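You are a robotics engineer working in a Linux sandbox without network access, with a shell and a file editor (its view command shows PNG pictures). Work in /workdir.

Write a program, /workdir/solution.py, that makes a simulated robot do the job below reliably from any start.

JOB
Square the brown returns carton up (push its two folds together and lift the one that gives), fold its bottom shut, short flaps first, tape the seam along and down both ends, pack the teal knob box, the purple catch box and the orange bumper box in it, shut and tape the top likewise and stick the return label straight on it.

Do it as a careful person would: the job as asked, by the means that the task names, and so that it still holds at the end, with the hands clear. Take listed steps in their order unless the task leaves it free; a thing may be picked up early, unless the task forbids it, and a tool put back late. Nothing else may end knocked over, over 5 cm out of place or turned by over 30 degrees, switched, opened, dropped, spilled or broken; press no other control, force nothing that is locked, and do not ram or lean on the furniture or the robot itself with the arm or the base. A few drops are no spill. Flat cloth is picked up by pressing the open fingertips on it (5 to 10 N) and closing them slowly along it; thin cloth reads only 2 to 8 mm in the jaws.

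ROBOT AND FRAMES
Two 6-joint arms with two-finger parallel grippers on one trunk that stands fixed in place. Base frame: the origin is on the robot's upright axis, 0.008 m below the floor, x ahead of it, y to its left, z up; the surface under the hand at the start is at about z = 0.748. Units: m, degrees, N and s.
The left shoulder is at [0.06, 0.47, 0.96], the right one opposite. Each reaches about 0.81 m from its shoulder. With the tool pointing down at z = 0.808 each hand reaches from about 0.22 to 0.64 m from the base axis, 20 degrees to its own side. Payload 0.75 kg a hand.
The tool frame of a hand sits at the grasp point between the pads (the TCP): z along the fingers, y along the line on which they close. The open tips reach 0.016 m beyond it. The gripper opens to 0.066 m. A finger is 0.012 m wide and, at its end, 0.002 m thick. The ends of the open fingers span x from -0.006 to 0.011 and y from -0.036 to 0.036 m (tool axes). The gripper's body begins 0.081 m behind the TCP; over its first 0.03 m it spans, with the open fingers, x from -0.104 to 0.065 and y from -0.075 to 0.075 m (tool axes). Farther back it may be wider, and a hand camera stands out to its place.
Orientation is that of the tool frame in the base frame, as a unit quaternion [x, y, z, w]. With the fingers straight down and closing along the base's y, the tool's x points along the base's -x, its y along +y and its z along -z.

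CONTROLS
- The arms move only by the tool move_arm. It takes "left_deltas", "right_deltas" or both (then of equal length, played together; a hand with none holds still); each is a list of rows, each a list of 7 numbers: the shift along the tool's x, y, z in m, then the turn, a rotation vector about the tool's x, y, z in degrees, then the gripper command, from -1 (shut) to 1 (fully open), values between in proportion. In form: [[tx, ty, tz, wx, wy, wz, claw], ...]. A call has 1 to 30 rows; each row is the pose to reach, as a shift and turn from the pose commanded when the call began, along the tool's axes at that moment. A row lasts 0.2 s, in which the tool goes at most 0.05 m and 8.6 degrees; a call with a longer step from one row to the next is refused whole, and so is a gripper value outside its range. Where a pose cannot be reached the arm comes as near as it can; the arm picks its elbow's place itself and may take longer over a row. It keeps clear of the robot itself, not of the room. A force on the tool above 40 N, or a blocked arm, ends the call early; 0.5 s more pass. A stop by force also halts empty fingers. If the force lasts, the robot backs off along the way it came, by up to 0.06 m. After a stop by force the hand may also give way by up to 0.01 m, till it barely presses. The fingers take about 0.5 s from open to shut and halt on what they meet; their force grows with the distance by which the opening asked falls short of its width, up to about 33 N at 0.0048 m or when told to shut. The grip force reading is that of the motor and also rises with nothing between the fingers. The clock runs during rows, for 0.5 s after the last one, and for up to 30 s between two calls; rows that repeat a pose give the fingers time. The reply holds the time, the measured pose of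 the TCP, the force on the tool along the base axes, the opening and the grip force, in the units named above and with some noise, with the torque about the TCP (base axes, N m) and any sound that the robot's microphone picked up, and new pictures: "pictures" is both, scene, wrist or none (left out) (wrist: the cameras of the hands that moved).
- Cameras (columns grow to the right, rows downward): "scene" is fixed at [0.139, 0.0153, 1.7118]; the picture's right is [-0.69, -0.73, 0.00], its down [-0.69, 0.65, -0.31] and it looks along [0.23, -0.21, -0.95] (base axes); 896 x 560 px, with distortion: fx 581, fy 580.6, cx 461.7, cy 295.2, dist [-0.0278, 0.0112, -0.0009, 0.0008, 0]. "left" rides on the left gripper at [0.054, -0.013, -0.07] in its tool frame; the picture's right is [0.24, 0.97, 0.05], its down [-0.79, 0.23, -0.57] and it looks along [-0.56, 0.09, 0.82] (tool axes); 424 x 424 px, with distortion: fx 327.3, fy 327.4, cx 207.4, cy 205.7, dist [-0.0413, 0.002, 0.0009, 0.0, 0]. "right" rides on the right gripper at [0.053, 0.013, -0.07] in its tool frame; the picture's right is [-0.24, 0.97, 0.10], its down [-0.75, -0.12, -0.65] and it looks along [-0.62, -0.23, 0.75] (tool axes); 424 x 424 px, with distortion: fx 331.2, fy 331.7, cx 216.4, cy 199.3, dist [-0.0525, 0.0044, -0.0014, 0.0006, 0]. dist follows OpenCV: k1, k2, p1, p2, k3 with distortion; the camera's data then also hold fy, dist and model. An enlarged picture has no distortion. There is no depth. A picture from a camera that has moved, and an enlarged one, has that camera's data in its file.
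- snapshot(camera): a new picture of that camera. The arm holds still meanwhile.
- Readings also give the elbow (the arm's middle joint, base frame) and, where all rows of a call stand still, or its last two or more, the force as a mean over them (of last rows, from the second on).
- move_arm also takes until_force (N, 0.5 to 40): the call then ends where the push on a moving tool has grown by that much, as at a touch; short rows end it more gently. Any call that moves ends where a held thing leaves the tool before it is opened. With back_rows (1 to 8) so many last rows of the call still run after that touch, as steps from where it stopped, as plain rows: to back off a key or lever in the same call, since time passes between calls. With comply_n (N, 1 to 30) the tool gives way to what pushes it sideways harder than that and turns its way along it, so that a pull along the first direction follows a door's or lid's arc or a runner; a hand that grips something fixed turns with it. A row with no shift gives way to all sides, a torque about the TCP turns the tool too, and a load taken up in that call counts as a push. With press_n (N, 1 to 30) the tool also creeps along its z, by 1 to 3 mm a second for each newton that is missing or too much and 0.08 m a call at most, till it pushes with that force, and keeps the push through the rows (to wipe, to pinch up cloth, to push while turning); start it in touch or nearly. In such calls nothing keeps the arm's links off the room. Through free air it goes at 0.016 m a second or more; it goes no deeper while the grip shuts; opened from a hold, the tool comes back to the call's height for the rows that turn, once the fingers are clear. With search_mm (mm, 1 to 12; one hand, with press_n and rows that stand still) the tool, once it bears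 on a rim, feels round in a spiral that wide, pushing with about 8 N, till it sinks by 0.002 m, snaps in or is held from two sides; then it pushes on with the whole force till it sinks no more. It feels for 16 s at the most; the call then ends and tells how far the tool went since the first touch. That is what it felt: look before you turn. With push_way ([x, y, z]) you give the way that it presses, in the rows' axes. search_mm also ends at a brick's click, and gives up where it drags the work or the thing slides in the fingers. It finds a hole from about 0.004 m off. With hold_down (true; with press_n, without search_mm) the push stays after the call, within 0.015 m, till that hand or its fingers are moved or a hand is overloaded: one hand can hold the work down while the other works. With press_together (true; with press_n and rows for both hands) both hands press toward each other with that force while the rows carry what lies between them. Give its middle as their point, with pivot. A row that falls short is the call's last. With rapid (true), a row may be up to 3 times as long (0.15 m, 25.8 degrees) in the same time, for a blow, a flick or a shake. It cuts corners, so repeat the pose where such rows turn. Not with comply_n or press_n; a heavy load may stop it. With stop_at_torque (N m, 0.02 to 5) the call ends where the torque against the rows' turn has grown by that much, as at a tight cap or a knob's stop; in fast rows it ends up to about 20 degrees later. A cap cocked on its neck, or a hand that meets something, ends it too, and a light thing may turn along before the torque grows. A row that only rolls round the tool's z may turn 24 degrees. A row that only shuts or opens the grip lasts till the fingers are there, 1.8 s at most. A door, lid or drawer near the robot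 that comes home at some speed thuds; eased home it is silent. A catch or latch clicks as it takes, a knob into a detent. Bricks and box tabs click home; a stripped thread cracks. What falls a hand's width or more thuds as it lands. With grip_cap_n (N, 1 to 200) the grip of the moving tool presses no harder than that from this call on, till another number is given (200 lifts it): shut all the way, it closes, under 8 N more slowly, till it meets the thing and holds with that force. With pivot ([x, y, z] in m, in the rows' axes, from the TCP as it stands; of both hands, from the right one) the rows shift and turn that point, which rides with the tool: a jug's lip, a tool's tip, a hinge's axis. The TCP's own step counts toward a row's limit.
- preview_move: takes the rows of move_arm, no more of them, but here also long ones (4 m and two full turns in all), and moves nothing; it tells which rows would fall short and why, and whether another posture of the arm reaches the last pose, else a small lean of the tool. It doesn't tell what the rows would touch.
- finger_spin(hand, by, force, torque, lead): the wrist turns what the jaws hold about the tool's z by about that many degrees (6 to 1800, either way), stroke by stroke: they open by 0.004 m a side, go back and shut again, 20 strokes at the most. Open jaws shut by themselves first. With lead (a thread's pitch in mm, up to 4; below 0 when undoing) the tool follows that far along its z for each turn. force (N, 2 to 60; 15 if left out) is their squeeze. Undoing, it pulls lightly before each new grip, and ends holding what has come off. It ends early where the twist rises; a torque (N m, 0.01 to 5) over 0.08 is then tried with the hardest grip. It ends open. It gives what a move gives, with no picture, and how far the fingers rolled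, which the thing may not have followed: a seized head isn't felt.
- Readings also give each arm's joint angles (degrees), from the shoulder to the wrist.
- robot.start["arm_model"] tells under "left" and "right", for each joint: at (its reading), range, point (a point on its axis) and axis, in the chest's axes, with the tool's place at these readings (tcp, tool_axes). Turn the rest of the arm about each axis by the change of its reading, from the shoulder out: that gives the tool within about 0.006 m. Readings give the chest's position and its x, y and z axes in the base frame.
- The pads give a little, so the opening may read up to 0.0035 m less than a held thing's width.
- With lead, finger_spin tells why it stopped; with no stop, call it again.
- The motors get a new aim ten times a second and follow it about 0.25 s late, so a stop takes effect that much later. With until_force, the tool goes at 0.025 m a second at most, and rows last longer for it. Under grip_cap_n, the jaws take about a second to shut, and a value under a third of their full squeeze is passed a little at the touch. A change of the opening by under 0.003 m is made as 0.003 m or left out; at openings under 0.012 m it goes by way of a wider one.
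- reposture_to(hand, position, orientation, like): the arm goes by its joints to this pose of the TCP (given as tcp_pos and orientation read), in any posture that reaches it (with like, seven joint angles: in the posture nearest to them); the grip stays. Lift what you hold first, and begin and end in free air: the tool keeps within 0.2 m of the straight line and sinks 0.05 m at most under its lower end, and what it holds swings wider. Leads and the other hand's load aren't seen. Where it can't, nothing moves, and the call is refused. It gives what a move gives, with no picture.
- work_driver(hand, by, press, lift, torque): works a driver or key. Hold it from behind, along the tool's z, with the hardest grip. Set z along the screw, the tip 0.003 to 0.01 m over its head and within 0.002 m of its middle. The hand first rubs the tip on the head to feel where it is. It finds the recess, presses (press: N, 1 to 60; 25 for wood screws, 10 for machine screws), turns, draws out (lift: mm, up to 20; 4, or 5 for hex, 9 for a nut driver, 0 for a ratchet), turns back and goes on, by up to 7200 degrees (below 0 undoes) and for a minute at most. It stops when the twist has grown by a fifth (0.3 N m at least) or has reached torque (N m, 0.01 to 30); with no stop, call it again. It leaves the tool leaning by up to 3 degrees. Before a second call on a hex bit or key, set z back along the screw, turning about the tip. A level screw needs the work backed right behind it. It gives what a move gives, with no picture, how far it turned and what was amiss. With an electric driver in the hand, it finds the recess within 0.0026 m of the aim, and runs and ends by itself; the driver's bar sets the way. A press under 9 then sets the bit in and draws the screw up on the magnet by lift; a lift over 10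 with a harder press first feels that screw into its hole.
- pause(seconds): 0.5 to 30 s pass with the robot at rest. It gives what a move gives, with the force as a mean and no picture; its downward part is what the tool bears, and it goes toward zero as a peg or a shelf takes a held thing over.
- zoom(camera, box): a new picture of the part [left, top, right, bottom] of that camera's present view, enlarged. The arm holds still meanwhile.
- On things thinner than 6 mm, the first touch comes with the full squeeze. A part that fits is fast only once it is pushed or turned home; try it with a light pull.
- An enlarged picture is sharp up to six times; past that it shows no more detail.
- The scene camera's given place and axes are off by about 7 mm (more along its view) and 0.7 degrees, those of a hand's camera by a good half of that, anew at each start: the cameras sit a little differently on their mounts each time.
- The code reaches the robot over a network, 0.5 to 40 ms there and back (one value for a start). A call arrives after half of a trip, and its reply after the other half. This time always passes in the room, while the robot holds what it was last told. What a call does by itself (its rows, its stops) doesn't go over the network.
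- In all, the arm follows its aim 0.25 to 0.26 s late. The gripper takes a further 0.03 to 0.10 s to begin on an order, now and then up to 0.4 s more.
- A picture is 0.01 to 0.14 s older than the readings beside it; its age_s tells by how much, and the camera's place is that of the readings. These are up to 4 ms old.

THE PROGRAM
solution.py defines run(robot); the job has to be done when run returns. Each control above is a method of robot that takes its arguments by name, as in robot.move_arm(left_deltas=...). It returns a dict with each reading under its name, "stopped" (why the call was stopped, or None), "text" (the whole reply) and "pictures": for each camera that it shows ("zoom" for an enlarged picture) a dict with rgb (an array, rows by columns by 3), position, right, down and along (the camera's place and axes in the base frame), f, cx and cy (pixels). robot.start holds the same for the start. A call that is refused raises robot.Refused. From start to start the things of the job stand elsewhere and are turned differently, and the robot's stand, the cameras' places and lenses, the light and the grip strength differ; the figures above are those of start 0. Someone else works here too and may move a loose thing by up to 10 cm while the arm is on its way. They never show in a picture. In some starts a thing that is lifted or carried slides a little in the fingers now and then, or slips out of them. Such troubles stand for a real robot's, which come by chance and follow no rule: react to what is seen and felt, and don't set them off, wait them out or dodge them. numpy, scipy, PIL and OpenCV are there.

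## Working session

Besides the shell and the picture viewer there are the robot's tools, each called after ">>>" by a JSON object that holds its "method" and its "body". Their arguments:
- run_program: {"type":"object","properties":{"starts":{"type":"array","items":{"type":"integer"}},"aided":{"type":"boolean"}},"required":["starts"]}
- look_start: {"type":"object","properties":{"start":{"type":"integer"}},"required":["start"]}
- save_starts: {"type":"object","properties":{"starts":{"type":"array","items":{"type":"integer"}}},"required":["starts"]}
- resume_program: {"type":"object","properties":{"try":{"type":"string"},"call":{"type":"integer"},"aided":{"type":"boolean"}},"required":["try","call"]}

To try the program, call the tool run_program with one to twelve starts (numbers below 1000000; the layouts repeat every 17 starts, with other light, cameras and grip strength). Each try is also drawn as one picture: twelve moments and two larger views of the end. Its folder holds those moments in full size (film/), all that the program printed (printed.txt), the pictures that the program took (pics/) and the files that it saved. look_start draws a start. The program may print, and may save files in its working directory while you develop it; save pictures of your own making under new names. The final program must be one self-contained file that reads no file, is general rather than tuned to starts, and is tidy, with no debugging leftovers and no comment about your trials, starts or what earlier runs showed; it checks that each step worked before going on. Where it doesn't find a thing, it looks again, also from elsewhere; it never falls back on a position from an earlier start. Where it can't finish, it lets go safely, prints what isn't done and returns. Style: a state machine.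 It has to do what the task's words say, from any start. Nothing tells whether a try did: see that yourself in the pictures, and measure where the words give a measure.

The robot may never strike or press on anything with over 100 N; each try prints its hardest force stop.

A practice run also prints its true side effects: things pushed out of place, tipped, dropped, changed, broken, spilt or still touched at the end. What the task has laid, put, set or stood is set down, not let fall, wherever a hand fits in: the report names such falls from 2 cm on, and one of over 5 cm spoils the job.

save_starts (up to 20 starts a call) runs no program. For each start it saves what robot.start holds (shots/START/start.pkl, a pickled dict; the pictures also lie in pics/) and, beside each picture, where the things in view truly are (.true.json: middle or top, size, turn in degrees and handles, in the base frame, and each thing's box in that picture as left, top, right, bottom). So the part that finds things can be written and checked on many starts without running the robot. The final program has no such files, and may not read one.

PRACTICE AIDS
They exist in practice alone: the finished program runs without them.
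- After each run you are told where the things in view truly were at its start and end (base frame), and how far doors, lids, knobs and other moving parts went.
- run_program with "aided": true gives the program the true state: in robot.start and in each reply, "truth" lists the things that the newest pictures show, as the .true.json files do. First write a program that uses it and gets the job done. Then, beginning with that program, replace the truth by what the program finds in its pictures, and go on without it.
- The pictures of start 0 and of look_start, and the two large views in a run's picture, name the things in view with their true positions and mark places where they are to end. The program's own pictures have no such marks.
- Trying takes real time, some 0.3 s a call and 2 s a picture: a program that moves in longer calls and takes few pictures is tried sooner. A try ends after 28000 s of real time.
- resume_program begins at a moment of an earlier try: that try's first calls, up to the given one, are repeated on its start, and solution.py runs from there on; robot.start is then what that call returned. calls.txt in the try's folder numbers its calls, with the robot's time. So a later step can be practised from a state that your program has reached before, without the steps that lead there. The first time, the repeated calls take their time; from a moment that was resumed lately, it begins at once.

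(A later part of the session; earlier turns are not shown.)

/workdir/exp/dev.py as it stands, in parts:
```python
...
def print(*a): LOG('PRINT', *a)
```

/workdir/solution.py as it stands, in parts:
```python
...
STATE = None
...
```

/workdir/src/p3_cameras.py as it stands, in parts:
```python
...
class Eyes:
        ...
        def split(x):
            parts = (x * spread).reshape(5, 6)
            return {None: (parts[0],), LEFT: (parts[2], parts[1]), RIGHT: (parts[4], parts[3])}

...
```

>>> {"method": "run_program", "body": {"starts": [10,13,7,15,3,5], "aided": true}}

```text
start 10: the program ran to its end; ended at 562 s after 307 calls; force stops 0; side effects: none; picture: runs/081_start10/film.png
truly, at the start (base frame, m): teal knob box middle [0.402, 0.041, 0.764], turned 4.0 degrees; brown returns carton inside top [0.488, -0.126, 0.825], turned -105.0 degrees; purple catch box middle [0.544, 0.079, 0.763], turned -51.0 degrees; orange bumper box middle [0.406, 0.161, 0.761], turned -22.0 degrees; return label middle [0.656, 0.113, 0.822], turned -89.0 degrees; locking bar middle [0.367, 0.644, 0.756], turned -90.0 degrees; brown returns carton back bottom flap middle [0.406, -0.259, 0.758], turned to 0.0 degrees (shut 90.0, open 0.0); brown returns carton front bottom flap middle [0.445, -0.114, 0.748], turned to 0.0 degrees (shut 90.0, open 0.0); brown returns carton right bottom flap middle [0.401, -0.294, 0.751], turned to -0.0 degrees (shut 90.0, open 0.0); brown returns carton left bottom flap middle [0.458, -0.081, 0.755], turned to 0.0 degrees (shut 90.0, open 0.0); brown returns carton back wall middle [0.492, -0.282, 0.758], turned to 178.0 degrees (shut 90.0, open 0.0); brown returns carton right wall middle [0.482, -0.316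, 0.751], turned to 2.0 degrees (shut 90.0, open 0.0); brown returns carton left wall middle [0.54, -0.103, 0.755], turned to 2.0 degrees (shut 90.0, open 0.0); door leaflet middle [0.773, 0.645, 0.879], turned -87.0 degrees; brown returns carton back top flap middle [0.577, -0.305, 0.758], turned to 0.0 degrees (shut 90.0, open 0.0); brown returns carton right top flap middle [0.564, -0.338, 0.751], turned to -0.0 degrees (shut 90.0, open 0.0)
truly, at the end (base frame, m): brown returns carton middle [0.305, -0.321, 0.873], turned -44.0 degrees; teal knob box middle [0.431, 0.086, 0.764], turned -26.0 degrees; purple catch box middle [0.544, 0.079, 0.763], turned -51.0 degrees; orange bumper box middle [0.406, 0.161, 0.761], turned -22.0 degrees; return label middle [0.656, 0.113, 0.822], turned -89.0 degrees; locking bar middle [0.367, 0.644, 0.756], turned -90.0 degrees; door panel middle [0.396, 0.278, 0.762], turned -9.0 degrees; plain stile middle [0.507, 0.386, 0.757], turned -177.0 degrees; door panel middle [0.546, 0.284, 0.762], turned 4.0 degrees
truly, parts that move: brown returns carton back bottom flap turns from 90 (shut) to 0 (open) degrees: 0 at the start, -5.3 to 90.4 on the way, 46.6 at the end; brown returns carton front bottom flap turns from 90 (shut) to 0 (open) degrees: 0 at the start, -2.3 to 90.5 on the way, 46.5 at the end; brown returns carton right bottom flap turns from 90 (shut) to 0 (open) degrees: -0 at the start, -0 to 164.7 on the way, 93.7 at the end; brown returns carton left bottom flap turns from 90 (shut) to 0 (open) degrees: 0 at the start, 0 to 165.5 on the way, 95.5 at the end; brown returns carton back wall turns from 90 (shut) to 0 (open) degrees: 178 at the start, 45 to 178 on the way, 92.6 at the end; brown returns carton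 right wall turns from 90 (shut) to 0 (open) degrees: 2 at the start, 2 to 135 on the way, 87.4 at the end; brown returns carton left wall turns from 90 (shut) to 0 (open) degrees: 2 at the start, 2 to 135 on the way, 87.4 at the end; brown returns carton back top flap turns from 90 (shut) to 0 (open) degrees: 0 at the start, -0.6 to 11.1 on the way, 5.1 at the end

start 13: the program ran to its end; ended at 967 s after 557 calls; force stops 0; side effects: none; picture: runs/081_start13/film.png
truly, at the start (base frame, m): brown returns carton middle [0.429, -0.13, 0.74], turned -95.0 degrees; teal knob box middle [0.383, 0.149, 0.757], turned -165.0 degrees; brown returns carton inside top [0.385, -0.127, 0.816], turned -95.0 degrees; purple catch box middle [0.495, 0.078, 0.756], turned -95.0 degrees; orange bumper box middle [0.374, 0.044, 0.754], turned 146.0 degrees; return label middle [0.609, 0.075, 0.813], turned -86.0 degrees; brown returns carton back wall middle [0.417, -0.28, 0.749], turned to 178.0 degrees (shut 90.0, open 0.0); brown returns carton back bottom flap middle [0.328, -0.272, 0.749], turned to 0.0 degrees (shut 90.0, open 0.0); brown returns carton back top flap middle [0.505, -0.287, 0.749], turned to 0.0 degrees (shut 90.0, open 0.0); brown returns carton front bottom flap middle [0.341, -0.123, 0.74], turned to 0.0 degrees (shut 90.0, open 0.0); brown returns carton left wall middle [0.432, -0.096, 0.746], turned to 2.0 degrees (shut 90.0, open 0.0); brown returns carton left bottom flap middle [0.348, -0.088, 0.746], turned to 0.0 degrees (shut 90.0, open 0.0); brown returns carton front top flap middle [0.518, -0.138, 0.74], turned to 0.0 degrees (shut 90.0, open 0.0); brown returns carton left top flap middle [0.517, -0.103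, 0.746], turned to 0.0 degrees (shut 90.0, open 0.0); door panel middle [0.387, 0.247, 0.753], turned 9.0 degrees; red tape gun middle [0.494, -0.486, 0.767], turned 47.0 degrees
truly, at the end (base frame, m): brown returns carton middle [0.3, -0.304, 0.864], turned -41.0 degrees; teal knob box middle [0.383, 0.149, 0.757], turned -165.0 degrees; brown returns carton inside top [0.35, -0.246, 0.909], turned -41.0 degrees; purple catch box middle [0.495, 0.08, 0.756], turned -96.0 degrees; orange bumper box middle [0.406, 0.058, 0.754], turned 177.0 degrees; return label middle [0.609, 0.075, 0.813], turned -86.0 degrees; brown returns carton front bottom flap middle [0.325, -0.275, 0.915], turned to 90.3 degrees (shut 90.0, open 0.0); brown returns carton right bottom flap middle [0.409, -0.295, 0.909], turned to 93.6 degrees (shut 90.0, open 0.0); brown returns carton right wall middle [0.437, -0.321, 0.864], turned to 87.8 degrees (shut 90.0, open 0.0); brown returns carton left bottom flap middle [0.295, -0.201, 0.91], turned to 91.2 degrees (shut 90.0, open 0.0); brown returns carton back bottom flap middle [0.38, -0.22, 0.915], turned to 90.4 degrees (shut 90.0, open 0.0); brown returns carton front top flap middle [0.3, -0.304, 0.775], turned to 0.1 degrees (shut 90.0, open 0.0); brown returns carton left wall middle [0.267, -0.175, 0.864], turned to 87.8 degrees (shut 90.0, open 0.0); brown returns carton right top flap middle [0.437, -0.321, 0.779], turned to 0.0 degrees (shut 90.0, open 0.0); brown returns carton back wall middle [0.404, -0.191, 0.864], turned to 92.2 degrees (shut 90.0, open 0.0); red tape gun middle [0.491, -0.485, 0.767], turned 49.0 degrees
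truly, parts that move: brown returns carton back wall turns from 90 (shut) to 0 (open) degrees: 178 at the start, 45 to 178 on the way, 92.2 at the end; brown returns carton back bottom flap turns from 90 (shut) to 0 (open) degrees: 0 at the start, -5.3 to 90.4 on the way, 90.4 at the end; brown returns carton back top flap turns from 90 (shut) to 0 (open) degrees: 0 at the start, -2.5 to 6.7 on the way, 1.1 at the end; brown returns carton front bottom flap turns from 90 (shut) to 0 (open) degrees: 0 at the start, -2.6 to 90.6 on the way, 90.3 at the end; brown returns carton left wall turns from 90 (shut) to 0 (open) degrees: 2 at the start, 2 to 135 on the way, 87.8 at the end; brown returns carton left bottom flap turns from 90 (shut) to 0 (open) degrees: 0 at the start, 0 to 156.5 on the way, 91.2 at the end; brown returns carton front top flap turns from 90 (shut) to 0 (open) degrees: 0 at the start, -2.7 to 3.6 on the way, 0.1 at the end; brown returns carton left top flap turns from 90 (shut) to 0 (open) degrees: 0 at the start, 0 to 5.7 on the way, 1.2 at the end

start 7: the program ran to its end; ended at 283 s after 151 calls; force stops 0; side effects: w carton right bottom is still touched; picture: runs/081_start7/film.png
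truly, at the start (base frame, m): brown returns carton middle [0.413, -0.122, 0.738], turned -74.0 degrees; teal knob box middle [0.402, 0.063, 0.754], turned 118.0 degrees; brown returns carton inside top [0.371, -0.135, 0.815], turned -74.0 degrees; purple catch box middle [0.505, 0.095, 0.753], turned -105.0 degrees; orange bumper box middle [0.451, 0.188, 0.751], turned -95.0 degrees; return label middle [0.665, 0.141, 0.812], turned -98.0 degrees; brown returns carton left bottom flap middle [0.322, -0.113, 0.745], turned to 0.0 degrees (shut 90.0, open 0.0); brown returns carton front bottom flap middle [0.328, -0.148, 0.738], turned to 0.0 degrees (shut 90.0, open 0.0); brown returns carton left wall middle [0.403, -0.089, 0.745], turned to 2.0 degrees (shut 90.0, open 0.0); door panel middle [0.425, 0.292, 0.752], turned -2.0 degrees; brown returns carton back bottom flap middle [0.371, -0.291, 0.747], turned to 0.0 degrees (shut 90.0, open 0.0); brown returns carton left top flap middle [0.485, -0.065, 0.745], turned to 0.0 degrees (shut 90.0, open 0.0); brown returns carton back wall middle [0.456, -0.266, 0.747], turned to 178.0 degrees (shut 90.0, open 0.0); brown returns carton front top flap middle [0.499, -0.097, 0.738], turned to 0.0 degrees (shut 90.0, open 0.0); brown returns carton back top flap middle [0.541, -0.241, 0.747], turned to 0.0 degrees (shut 90.0, open 0.0); door panel middle [0.57, 0.275, 0.752], turned -16.0 degrees
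truly, at the end (base frame, m): brown returns carton middle [0.347, 0.065, 0.771], turned -124.0 degrees; purple catch box middle [0.533, 0.098, 0.753], turned -63.0 degrees; orange bumper box middle [0.451, 0.188, 0.751], turned -95.0 degrees; return label middle [0.665, 0.141, 0.812], turned -98.0 degrees; brown returns carton left bottom flap middle [0.327, 0.179, 0.877], turned to 0.2 degrees (shut 90.0, open 0.0); red tape gun middle [0.49, -0.476, 0.765], turned 43.0 degrees; door panel middle [0.425, 0.292, 0.752], turned -2.0 degrees; locking bar middle [0.416, 0.649, 0.746], turned -85.0 degrees; brown returns carton left wall middle [0.398, 0.132, 0.872], turned to 86.9 degrees (shut 90.0, open 0.0); brown returns carton back bottom flap middle [0.254, 0.069, 0.923], turned to -1.0 degrees (shut 90.0, open 0.0); brown returns carton front bottom flap middle [0.273, 0.113, 0.776], turned to 0.8 degrees (shut 90.0, open 0.0); plain stile middle [0.598, 0.372, 0.746], turned 174.0 degrees; brown returns carton right top flap middle [0.349, -0.093, 0.81], turned to -0.0 degrees (shut 90.0, open 0.0)
truly, parts that move: brown returns carton left bottom flap turns from 90 (shut) to 0 (open) degrees: 0 at the start, 0 to 0.2 on the way, 0.2 at the end; brown returns carton front bottom flap turns from 90 (shut) to 0 (open) degrees: 0 at the start, 0 to 1.4 on the way, 0.8 at the end; brown returns carton left wall turns from 90 (shut) to 0 (open) degrees: 2 at the start, 2 to 135 on the way, 86.9 at the end; brown returns carton back bottom flap turns from 90 (shut) to 0 (open) degrees: 0 at the start, -5.9 to 0 on the way, -1 at the end; brown returns carton left top flap turns from 90 (shut) to 0 (open) degrees: 0 at the start, 0 to 0.1 on the way, 0.1 at the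 end; brown returns carton back wall turns from 90 (shut) to 0 (open) degrees: 178 at the start, 45 to 178 on the way, 92.9 at the end; brown returns carton front top flap turns from 90 (shut) to 0 (open) degrees: 0 at the start, 0 to 0.2 on the way, 0.2 at the end; brown returns carton back top flap turns from 90 (shut) to 0 (open) degrees: 0 at the start, 0 to 0.1 on the way, 0.1 at the end

start 15: the program ran to its end; ended at 836 s after 433 calls; force stops 0; side effects: none; picture: runs/081_start15/film.png
truly, at the start (base frame, m): brown returns carton middle [0.355, -0.209, 0.735], turned -89.0 degrees; teal knob box middle [0.283, -0.061, 0.752], turned -6.0 degrees; brown returns carton inside top [0.31, -0.21, 0.812], turned -89.0 degrees; purple catch box middle [0.351, 0.066, 0.751], turned 96.0 degrees; orange bumper box middle [0.232, 0.035, 0.749], turned 102.0 degrees; return label middle [0.474, 0.025, 0.808], turned -89.0 degrees; brown returns carton back wall middle [0.359, -0.358, 0.744], turned to 178.0 degrees (shut 90.0, open 0.0); brown returns carton left wall middle [0.354, -0.173, 0.742], turned to 2.0 degrees (shut 90.0, open 0.0); brown returns carton back bottom flap middle [0.27, -0.361, 0.744], turned to 0.0 degrees (shut 90.0, open 0.0); brown returns carton back top flap middle [0.448, -0.356, 0.744], turned to 0.0 degrees (shut 90.0, open 0.0); brown returns carton front bottom flap middle [0.266, -0.211, 0.735], turned to 0.0 degrees (shut 90.0, open 0.0); brown returns carton front top flap middle [0.444, -0.206, 0.735], turned to 0.0 degrees (shut 90.0, open 0.0); brown returns carton left bottom flap middle [0.269, -0.176, 0.742], turned to 0.0 degrees (shut 90.0, open 0.0); brown returns carton left top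 flap middle [0.439, -0.171, 0.742], turned to 0.0 degrees (shut 90.0, open 0.0); label feeder middle [0.5, 0.025, 0.771], turned -89.0 degrees; door panel middle [0.4, 0.201, 0.748], turned 2.0 degrees
truly, at the end (base frame, m): teal knob box middle [0.528, -0.315, 0.752], turned -98.0 degrees; purple catch box middle [0.396, 0.068, 0.751], turned 97.0 degrees; orange bumper box middle [0.231, 0.035, 0.749], turned 101.0 degrees; return label middle [0.474, 0.025, 0.808], turned -89.0 degrees; locking bar middle [0.237, 0.554, 0.743], turned -85.0 degrees; red tape gun middle [0.384, -0.57, 0.762], turned 34.0 degrees; brown returns carton right wall middle [0.383, -0.305, 0.821], turned to 91.4 degrees (shut 90.0, open 0.0); brown returns carton right bottom flap middle [0.332, -0.276, 0.81], turned to 91.7 degrees (shut 90.0, open 0.0); plain stile middle [0.367, 0.292, 0.743], turned -179.0 degrees; brown returns carton right top flap middle [0.464, -0.289, 0.841], turned to 1.4 degrees (shut 90.0, open 0.0); brown returns carton back wall middle [0.344, -0.197, 0.896], turned to 88.6 degrees (shut 90.0, open 0.0); brown returns carton back bottom flap middle [0.304, -0.205, 0.847], turned to 90.2 degrees (shut 90.0, open 0.0); door panel middle [0.26, 0.189, 0.748], turned 1.0 degrees; brown returns carton back top flap middle [0.429, -0.18, 0.916], turned to 0.3 degrees (shut 90.0, open 0.0); door panel middle [0.4, 0.201, 0.748], turned 2.0 degrees; door leaflet middle [0.639, 0.544, 0.866], turned -89.0 degrees
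truly, parts that move: brown returns carton back wall turns from 90 (shut) to 0 (open) degrees: 178 at the start, 45 to 178 on the way, 88.6 at the end; brown returns carton left wall turns from 90 (shut) to 0 (open) degrees: 2 at the start, 2 to 135 on the way, 91.4 at the end; brown returns carton back bottom flap turns from 90 (shut) to 0 (open) degrees: 0 at the start, -4.2 to 90.4 on the way, 90.2 at the end; brown returns carton back top flap turns from 90 (shut) to 0 (open) degrees: 0 at the start, -5.4 to 10.3 on the way, 0.3 at the end; brown returns carton front bottom flap turns from 90 (shut) to 0 (open) degrees: 0 at the start, 0 to 90.5 on the way, 90.3 at the end; brown returns carton front top flap turns from 90 (shut) to 0 (open) degrees: 0 at the start, -2.8 to 6.4 on the way, 1.6 at the end; brown returns carton left bottom flap turns from 90 (shut) to 0 (open) degrees: 0 at the start, 0 to 159.4 on the way, 90.4 at the end; brown returns carton left top flap turns from 90 (shut) to 0 (open) degrees: 0 at the start, 0 to 9.5 on the way, 1.2 at the end

start 3: the program ran to its end; ended at 376 s after 186 calls; force stops 0; side effects: none; picture: runs/081_start3/film.png
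truly, at the start (base frame, m): brown returns carton middle [0.32, -0.1, 0.743], turned -77.0 degrees; teal knob box middle [0.303, 0.136, 0.759], turned 157.0 degrees; brown returns carton inside top [0.276, -0.11, 0.82], turned -77.0 degrees; purple catch box middle [0.405, 0.107, 0.758], turned 60.0 degrees; orange bumper box middle [0.362, 0.21, 0.756], turned 170.0 degrees; return label middle [0.514, 0.079, 0.816], turned -92.0 degrees; brown returns carton left wall middle [0.312, -0.066, 0.75], turned to 2.0 degrees (shut 90.0, open 0.0); brown returns carton back wall middle [0.353, -0.246, 0.752], turned to 178.0 degrees (shut 90.0, open 0.0); brown returns carton front bottom flap middle [0.233, -0.12, 0.743], turned to 0.0 degrees (shut 90.0, open 0.0); brown returns carton left bottom flap middle [0.229, -0.085, 0.75], turned to 0.0 degrees (shut 90.0, open 0.0); brown returns carton back bottom flap middle [0.267, -0.266, 0.752], turned to 0.0 degrees (shut 90.0, open 0.0); brown returns carton front top flap middle [0.406, -0.08, 0.743], turned to 0.0 degrees (shut 90.0, open 0.0); brown returns carton left top flap middle [0.395, -0.047, 0.75], turned to 0.0 degrees (shut 90.0, open 0.0); brown returns carton back top flap middle [0.44, -0.226, 0.752], turned to 0.0 degrees (shut 90.0, open 0.0); door panel middle [0.322, 0.286, 0.756], turned -5.0 degrees; door panel middle [0.457, 0.273, 0.756], turned -5.0 degrees
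truly, at the end (base frame, m): brown returns carton middle [0.249, -0.281, 0.868], turned -49.0 degrees; teal knob box middle [0.303, 0.136, 0.759], turned 157.0 degrees; brown returns carton inside top [0.307, -0.231, 0.912], turned -49.0 degrees; purple catch box middle [0.419, 0.152, 0.758], turned 0.0 degrees; orange bumper box middle [0.362, 0.21, 0.756], turned 170.0 degrees; return label middle [0.514, 0.079, 0.816], turned -92.0 degrees; brown returns carton back bottom flap middle [0.358, -0.181, 0.956], turned to 9.4 degrees (shut 90.0, open 0.0); brown returns carton front bottom flap middle [0.27, -0.263, 0.945], turned to 45.4 degrees (shut 90.0, open 0.0); brown returns carton right bottom flap middle [0.354, -0.285, 0.913], turned to 92.2 degrees (shut 90.0, open 0.0); brown returns carton left bottom flap middle [0.258, -0.173, 0.915], turned to 89.7 degrees (shut 90.0, open 0.0); brown returns carton back wall middle [0.363, -0.177, 0.868], turned to 88.8 degrees (shut 90.0, open 0.0); brown returns carton right wall middle [0.38, -0.313, 0.868], turned to 91.2 degrees (shut 90.0, open 0.0); brown returns carton left wall middle [0.232, -0.145, 0.868], turned to 91.2 degrees (shut 90.0, open 0.0); brown returns carton back top flap middle [0.362, -0.178, 0.779], turned to 1.2 degrees (shut 90.0, open 0.0); brown returns carton left top flap middle [0.232, -0.145, 0.783], turned to -0.0 degrees (shut 90.0, open 0.0); brown returns carton front top flap middle [0.25, -0.28, 0.779], turned to 1.4 degrees (shut 90.0, open 0.0)
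truly, parts that move: brown returns carton left wall turns from 90 (shut) to 0 (open) degrees: 2 at the start, 2 to 135 on the way, 91.2 at the end; brown returns carton back wall turns from 90 (shut) to 0 (open) degrees: 178 at the start, 45 to 178 on the way, 88.8 at the end; brown returns carton front bottom flap turns from 90 (shut) to 0 (open) degrees: 0 at the start, -7.7 to 90 on the way, 45.4 at the end; brown returns carton left bottom flap turns from 90 (shut) to 0 (open) degrees: 0 at the start, 0 to 157.4 on the way, 89.7 at the end; brown returns carton back bottom flap turns from 90 (shut) to 0 (open) degrees: 0 at the start, -9.2 to 13.9 on the way, 9.4 at the end; brown returns carton front top flap turns from 90 (shut) to 0 (open) degrees: 0 at the start, -3.5 to 3.7 on the way, 1.4 at the end; brown returns carton left top flap turns from 90 (shut) to 0 (open) degrees: 0 at the start, 0 to 0 on the way, -0 at the end; brown returns carton back top flap turns from 90 (shut) to 0 (open) degrees: 0 at the start, -1.5 to 4.7 on the way, 1.2 at the end

start 5: the program ran to its end; ended at 1076 s after 581 calls; force stops 0; side effects: none; picture: runs/081_start5/film.png
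truly, at the start (base frame, m): brown returns carton middle [0.453, -0.269, 0.737], turned -94.0 degrees; teal knob box middle [0.331, -0.033, 0.754], turned -3.0 degrees; brown returns carton inside top [0.409, -0.266, 0.814], turned -94.0 degrees; purple catch box middle [0.469, 0.028, 0.753], turned 57.0 degrees; orange bumper box middle [0.331, 0.08, 0.751], turned 60.0 degrees; return label middle [0.586, -0.016, 0.81], turned -82.0 degrees; brown returns carton back wall middle [0.442, -0.419, 0.746], turned to 178.0 degrees (shut 90.0, open 0.0); brown returns carton back top flap middle [0.531, -0.425, 0.746], turned to 0.0 degrees (shut 90.0, open 0.0); brown returns carton back bottom flap middle [0.354, -0.412, 0.746], turned to 0.0 degrees (shut 90.0, open 0.0); brown returns carton left wall middle [0.456, -0.234, 0.743], turned to 2.0 degrees (shut 90.0, open 0.0); brown returns carton front top flap middle [0.542, -0.275, 0.737], turned to 0.0 degrees (shut 90.0, open 0.0); brown returns carton front bottom flap middle [0.365, -0.263, 0.737], turned to 0.0 degrees (shut 90.0, open 0.0); brown returns carton left top flap middle [0.54, -0.24, 0.743], turned to 0.0 degrees (shut 90.0, open 0.0); brown returns carton left bottom flap middle [0.371, -0.228, 0.743], turned to 0.0 degrees (shut 90.0, open 0.0); carton leaflet middle [0.721, -0.34, 0.868], turned -95.0 degrees; red tape gun middle [0.438, -0.622, 0.764], turned 27.0 degrees
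truly, at the end (base frame, m): brown returns carton middle [0.319, -0.28, 0.862], turned -40.0 degrees; teal knob box middle [0.433, -0.049, 0.754], turned -67.0 degrees; brown returns carton inside top [0.369, -0.222, 0.906], turned -40.0 degrees; purple catch box middle [0.406, 0.044, 0.753], turned 26.0 degrees; orange bumper box middle [0.331, 0.08, 0.751], turned 60.0 degrees; return label middle [0.586, -0.016, 0.81], turned -82.0 degrees; locking bar middle [0.366, 0.486, 0.744], turned -103.0 degrees; brown returns carton front bottom flap middle [0.344, -0.251, 0.912], turned to 90.2 degrees (shut 90.0, open 0.0); red tape gun middle [0.437, -0.626, 0.764], turned 28.0 degrees; brown returns carton right bottom flap middle [0.425, -0.269, 0.907], turned to 92.2 degrees (shut 90.0, open 0.0); brown returns carton right wall middle [0.454, -0.294, 0.862], turned to 89.5 degrees (shut 90.0, open 0.0); brown returns carton left bottom flap middle [0.313, -0.174, 0.908], turned to 90.4 degrees (shut 90.0, open 0.0); brown returns carton back bottom flap middle [0.395, -0.193, 0.912], turned to 90.3 degrees (shut 90.0, open 0.0); plain stile middle [0.499, 0.266, 0.744], turned 175.0 degrees; door panel middle [0.372, 0.175, 0.75], turned -17.0 degrees; brown returns carton left wall middle [0.284, -0.149, 0.862], turned to 89.5 degrees (shut 90.0, open 0.0)
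truly, parts that move: brown returns carton back wall turns from 90 (shut) to 0 (open) degrees: 178 at the start, 45 to 178 on the way, 90.5 at the end; brown returns carton back top flap turns from 90 (shut) to 0 (open) degrees: 0 at the start, -2.8 to 10.6 on the way, -0.5 at the end; brown returns carton back bottom flap turns from 90 (shut) to 0 (open) degrees: 0 at the start, -5.8 to 90.5 on the way, 90.3 at the end; brown returns carton left wall turns from 90 (shut) to 0 (open) degrees: 2 at the start, 2 to 135 on the way, 89.5 at the end; brown returns carton front top flap turns from 90 (shut) to 0 (open) degrees: 0 at the start, -2.1 to 4.1 on the way, 1.2 at the end; brown returns carton front bottom flap turns from 90 (shut) to 0 (open) degrees: 0 at the start, 0 to 90.5 on the way, 90.2 at the end; brown returns carton left top flap turns from 90 (shut) to 0 (open) degrees: 0 at the start, 0 to 1.3 on the way, 1 at the end; brown returns carton left bottom flap turns from 90 (shut) to 0 (open) degrees: 0 at the start, 0 to 158.3 on the way, 90.4 at the end
```

```bash
cd /workdir && cat > S <<'E'
#!/usr/bin/env python3
# S [run]: compact state/failure summary of a run's starts
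import sys,glob,re
N=sys.argv[1] if len(sys.argv)>1 else sorted(glob.glob('runs/*'))[-1].split('/')[1].split('_')[0]
for R in sorted(glob.glob(f'runs/{N}_*')):
    o=[];last=None
    for l in open(R+'/log.txt'):
        m=re.match(r'\[(\d+) (\d+)\] (==== STATE|FAIL) (.*)',l)
        if not m: continue
        if m[3]=='FAIL':
            t=re.sub(r"<.* (Setback|Refused)\(.(the |a )?",': ',m[4]).rstrip(')\'"')[:75]; o.append(f'[{m[1]} {t}]' if t!=last else f'[{m[1]} "]'); last=t
        elif m[4]!='RECOVER':
            s=''.join(w[:3 if i==0 else 2].capitalize() for i,w in enumerate(m[4].split('_')[:2])); o.append(f'{s}{m[1]}')
    print(R.split('_')[1]+':',' '.join(o[1:]),f'{m[2]}s' if m else '')
E
chmod +x S; ./S
```

```text
start10: MakRo28 OpeUp46 Squ60 SetIn77 SetIn92 SetIn106 FolSh106 [151 fold_short Setback('a short flap has sprung back] SetIn162 FolSh162 FolLo187 [222 fold_long Setback('a long flap has sprung back] FolLo233 TakGu249 Tap256 [257 travel: place is beyond the left arm's reach] Tap265 [266 "] Tap274 [275 "] Tap283 [284 "] Tap292 [293 "] Wit298 Don307 562s
start13: MakRo28 OpeUp46 Squ66 SetIn83 SetIn98 SetIn112 FolSh112 FolLo157 [193 fold_long Setback('a long flap has sprung back] FolLo204 TakGu220 Tap227 RetGu279 CheTa286 [302 check_tape Setback('some tape is missing] CheTa313 TakGu313 Tap320 RetGu335 CheTa342 [357 "] CheTa368 TakGu368 Tap375 RetGu399 CheTa406 [421 "] CheTa432 TakGu432 Tap439 RetGu463 CheTa470 [485 "] CheTa496 TakGu496 Tap503 RetGu527 CheTa534 [549 "] Wit556 Don557 968s
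start15: MakRo28 OpeUp43 Squ67 SetIn84 SetIn133 FolSh133 FolLo178 TakGu205 Tap212 RetGu267 CheTa274 [290 check_tape Setback('some tape is missing] CheTa301 TakGu301 Tap308 RetGu341 CheTa348 TurOv354 [368 go: move is beyond the left arm's reach] [392 find_carton: carton was not found] [403 "] [414 "] [425 "] Wit432 Don433 836s
start3: MakRo28 OpeUp44 Squ58 SetIn75 SetIn90 FolSh90 FolLo135 [170 fold_long Setback('a long flap has sprung back] SetIn181 [185 best_pinch<<lambda><approach<carry_by_flap<set_in_place TypeError('cannot u] 
start5: MakRo28 OpeUp44 [66 pop_open: finger has slipped over its fold] MakRo79 OpeUp84 Squ110 SetIn127 [134 go: move was stopped: stopped in row 5 (left hand): the held thing left the] SetIn146 SetIn173 SetIn187 FolSh187 FolLo240 TakGu267 Tap274 RetGu318 CheTa325 [341 check_tape Setback('some tape is missing] CheTa352 TakGu352 Tap359 RetGu376 CheTa383 [399 "] CheTa410 TakGu410 Tap417 RetGu434 CheTa441 [457 "] CheTa468 TakGu468 Tap475 RetGu492 CheTa499 [515 "] CheTa526 TakGu526 Tap533 RetGu550 CheTa557 [573 "] Wit580 Don581 1076s
start7: MakRo28 OpeUp55 Squ75 SetIn92 [98 check_hold: carton is not in the fingers] [110 find_carton: carton was not found] [121 "] [132 "] [143 "] Wit150 Don151 283s
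```

```bash
cd /workdir && cat > F <<'E'
#!/bin/bash
# F start from to : terse log lines
W=${W:-230} ./G $1 $2 $3 | sed 's/ t90//; s/^\[\([0-9]*\) [0-9]*\]/\1/; s/  !! {.heard.://; s/\.0\b//g' | grep -v "!! {'stopped"; echo
E
chmod +x F; ./F 13 227 302 | grep -v "'rip" | sed 's/ | .*//' | tr '\n' ';'; echo; echo; ./F 5 274 341 | grep -v "'rip" | sed 's/ | .*//' | tr '\n' ';'; echo; echo;  ./F 15 212 354 | grep  "rips\|bare" | sed 's/ | .*//' | tr '\n' ';'; awk '$1>286 && $1<=302 && /zoom|snap/{printf "%s ",$1}' runs/081_start13/calls.txt;  awk '$1>325 && $1<=341 && /zoom|snap/{printf "%s ",$1}' runs/081_start5/calls.txt
```

```text
227 == TAPE;232 carton (.352 -.248 -41 .737 86 95 47 92 46) .295;234 carton (.348 -.247 -41 .737 87 95 88 92 91) .369;237   bear .0045;238   bear .003;239 T [-12,-2,3] [-6,3,0] ROL [128,9,-56] d [27,12,-2] lean3 w22.4;241 T [-14,-3,3] [-8,8,-4] ROL [124,12,0] d [31,14,-1] lean5 w22.4;242 rips 1;244 carton (.345 -.246 -41 .737 87 95 87 92 89) .331;245  'snap'};247   bear .003;248 T [-10,-1,2] [-7,2,-3] ROL [130,7,-60] d [24,12,-3] lean4 t91 w22.4;250 T [-14,-3,2] [-8,9,-4] ROL [125,9,-2] d [31,12,-4] lean6 w22.8;251 rips 1;254   bear -.00343;255   bear .000302;256 T [-1,2,3] [-1,0,-3] ROL [95,4,12] d [-1,7,0] lean9 t91 w21.8;258 T [-1,2,3] [0,-4,-3] ROL [32,2,12] d [-1,7,-1] lean11 t91 w21.8;259 rips 5;266   bear .00077;267 T [0,0,-2] [-1,2,-4] ROL [29,6,12] d [2,5,3] lean42 w21.8;270 T [0,0,-2] [-5,3,-6] ROL [-130,4,-6] d [-4,3,-2] lean47 t92 w21.8;271 rips 7;274   bear .003;275 T [0,0,-2] [7,-10,4] ROL [-124,-6,-8] d [-14,3,-11] lean55 t91 w22.4;277 T [0,0,-2] [8,-10,5] ROL [-123,-5,-57] d [-15,3,-13] lean55 t91 w22.4;278  'snap'};278 rips 3;279 == RETURN_GUN;286 find tape gun (.497 -.492 48 .737 1.000) .503;286 == CHECK_TAPE;292 carton (.351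 -.249 -41 .737 87 95 87 92 89) .341;292 bare [0] [.02 1.87 1.16 1.15 1.12 1.08 1.11 1.07 1.08 1.07 1.16 1.16 1.17 1.39 1.32];297 carton (.351 -.249 -41 .737 88 95 87 92 89) .34;297 bare [0] [.02 .01 1.87 1.16 1.13 1.12 1.08 1.1 1.07 1.08 1.07 1.16 1.17 1.16 1.39 1.33];302 carton (.351 -.249 -41 .737 88 95 87 92 89) .336;302 bare [0] [.02 - .02 1.87 1.16 1.13 1.12 1.08 1.1 1.07 1.08 1.08 1.16 1.16 1.16 1.39 1.32];302 FAIL check_tape ('some tape is missing');;

274 == TAPE;278 carton (.358 -.209 -40 .738 81 95 48 90 45) .239;280 carton (.363 -.213 -40 .738 82 95 93 90 89) .262;283   bear -.001;284 T [1,3,0] [-5,0,4] ROL [125,2,-47] d [15,4,3] lean5 t91 w23.1;286 T [-1,2,-1] [-13,17,2] ROL [68,8,16] d [-8,2,7] lean-4 t91 w21.7;287 rips 4;290   bear .00425;291   bear 1.07e-05;292 T [-1,2,-1] [-2,-1,-3] ROL [85,-1,12] d [-8,2,7] lean7 w21.7;294 T [-1,2,-1] [-1,-5,-3] ROL [19,-5,11] d [-9,0,6] lean8 w21.7;295 rips 4;298   !! {'right hand out of reach approached as far as the arm can': "row 22 (row 22: the arm can't take that pose from this posture; short by .005 m and 1 degrees)"};303   bear .000302;304 T [-2,1,-6] [-1,2,-3] ROL [20,4,11] d [-7,3,3] lean40 w21.7;307 T [-2,1,-6] [-2,2,-13] ROL [-136,-3,-13] d [-9,-3,0] lean46 t92 w21.7;308 rips 7;311   bear .0065;312   bear .0065;313   bear .0065;314 T [-2,1,-6] [20,-15,2] ROL [-86,-10,12] d [-7,1,2] lean63 t88 w21.6;315  'snap rip'};316 T [-2,1,-6] [22,-12,13] ROL [-57,-3,11] d [3,2,22] lean76 t86 w23.1;317 rips 2;318 == RETURN_GUN;325 find tape gun (.446 -.619 30 .738 1.000) .378;325 == CHECK_TAPE;331 carton (.369 -.218 -41 .738 89 95 93 90 89) .336;331 bare [3 3] [1.18 1.14 .27 .27 .35 .4 .47 .58 .68 .79 .83 .91 .93 -.02 -.02];336 carton (.369 -.218 -41 .738 90 95 93 90 89) .334;336 bare [3 3] [1.17 1.14 .27 .28 .35 .4 .46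 .58 .68 .79 .83 .91 .92 -.03 -.06 -.02 -.02];341 carton (.369 -.218 -41 .738 90 95 93 90 89) .334;341 bare [3 3] [1.17 1.14 .27 .27 .34 .4 .47 .57 .68 .79 .83 .91 .92 -.03 -.06 -.06 -.03 -.01 -.05];341 FAIL check_tape ('some tape is missing');;

226 rips 4;233 rips 2;246 rips 7;255 rips 0;266 rips 0;280 bare [1 3 3] [1.09 .95 -.18 .49 -.18 .73  .03 .01  .01 .29 .05 .9 .17 .88 .31 .51 .63 .71 .77 .08 .08];285 bare [1 3 3] [1.1 .93 -.18 .51 -.18 .74 .01 .02 .02 -.01 .01 .01 .01  .32 .04 .9 .18 .89 .32 .51 .64 .72 .77 .08 .08 .18 .07];290 bare [1 3 3] [1.1 .93 -.18 .51 -.18 .74 .01 .02 .02 -.01 .01 .01 - .02 -.01 .01  .32 .04 .9 .18 .89 .32 .51 .64 .72 .77 .08 .1 .06 .18 .07 -.03];321 rips 5;333 rips 7;340 rips 3;354 bare [] [1.13 1.04 -.2 .41 -.19 .7 -.14 .78 -.04 .86 .06 .87 .16 .92 .3 .48 .63 .73 .76 .43 .28];290 291 292 295 296 297 300 301 302 329 330 331 334 335 336 339 340 341 
```

```bash
cd /workdir && ls && wc -l src/*.py && ls runs 2>/dev/null | tail -20
```

```text
B
F
G
L
P
S
__pycache__
_e.py
build.sh
cache
dry.py
dry.sh
ed.py
exp
last.sh
mk.sh
mont.py
off.py
pics
runs
shots
sim.py
solution.py
src
start0
v
   156 src/dev0.py
    86 src/harness.py
   205 src/p1_geometry.py
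   372 src/p2_motion.py
   210 src/p3_cameras.py
   151 src/p4_fitting.py
   196 src/p5_things.py
   349 src/p6_bench.py
   390 src/p7_carton.py
   127 src/p8_boxes.py
   195 src/p9_tape.py
   111 src/p9b_label.py
   205 src/p9c_job.py
    10 src/q_run.py
  2763 total
077_start0
078_start0
079_start0
079_start11
079_start13
079_start14
079_start16
079_start8
080_start0
080_start10
080_start13
080_start14
080_start7
080_start8
081_start10
081_start13
081_start15
081_start3
081_start5
081_start7
```

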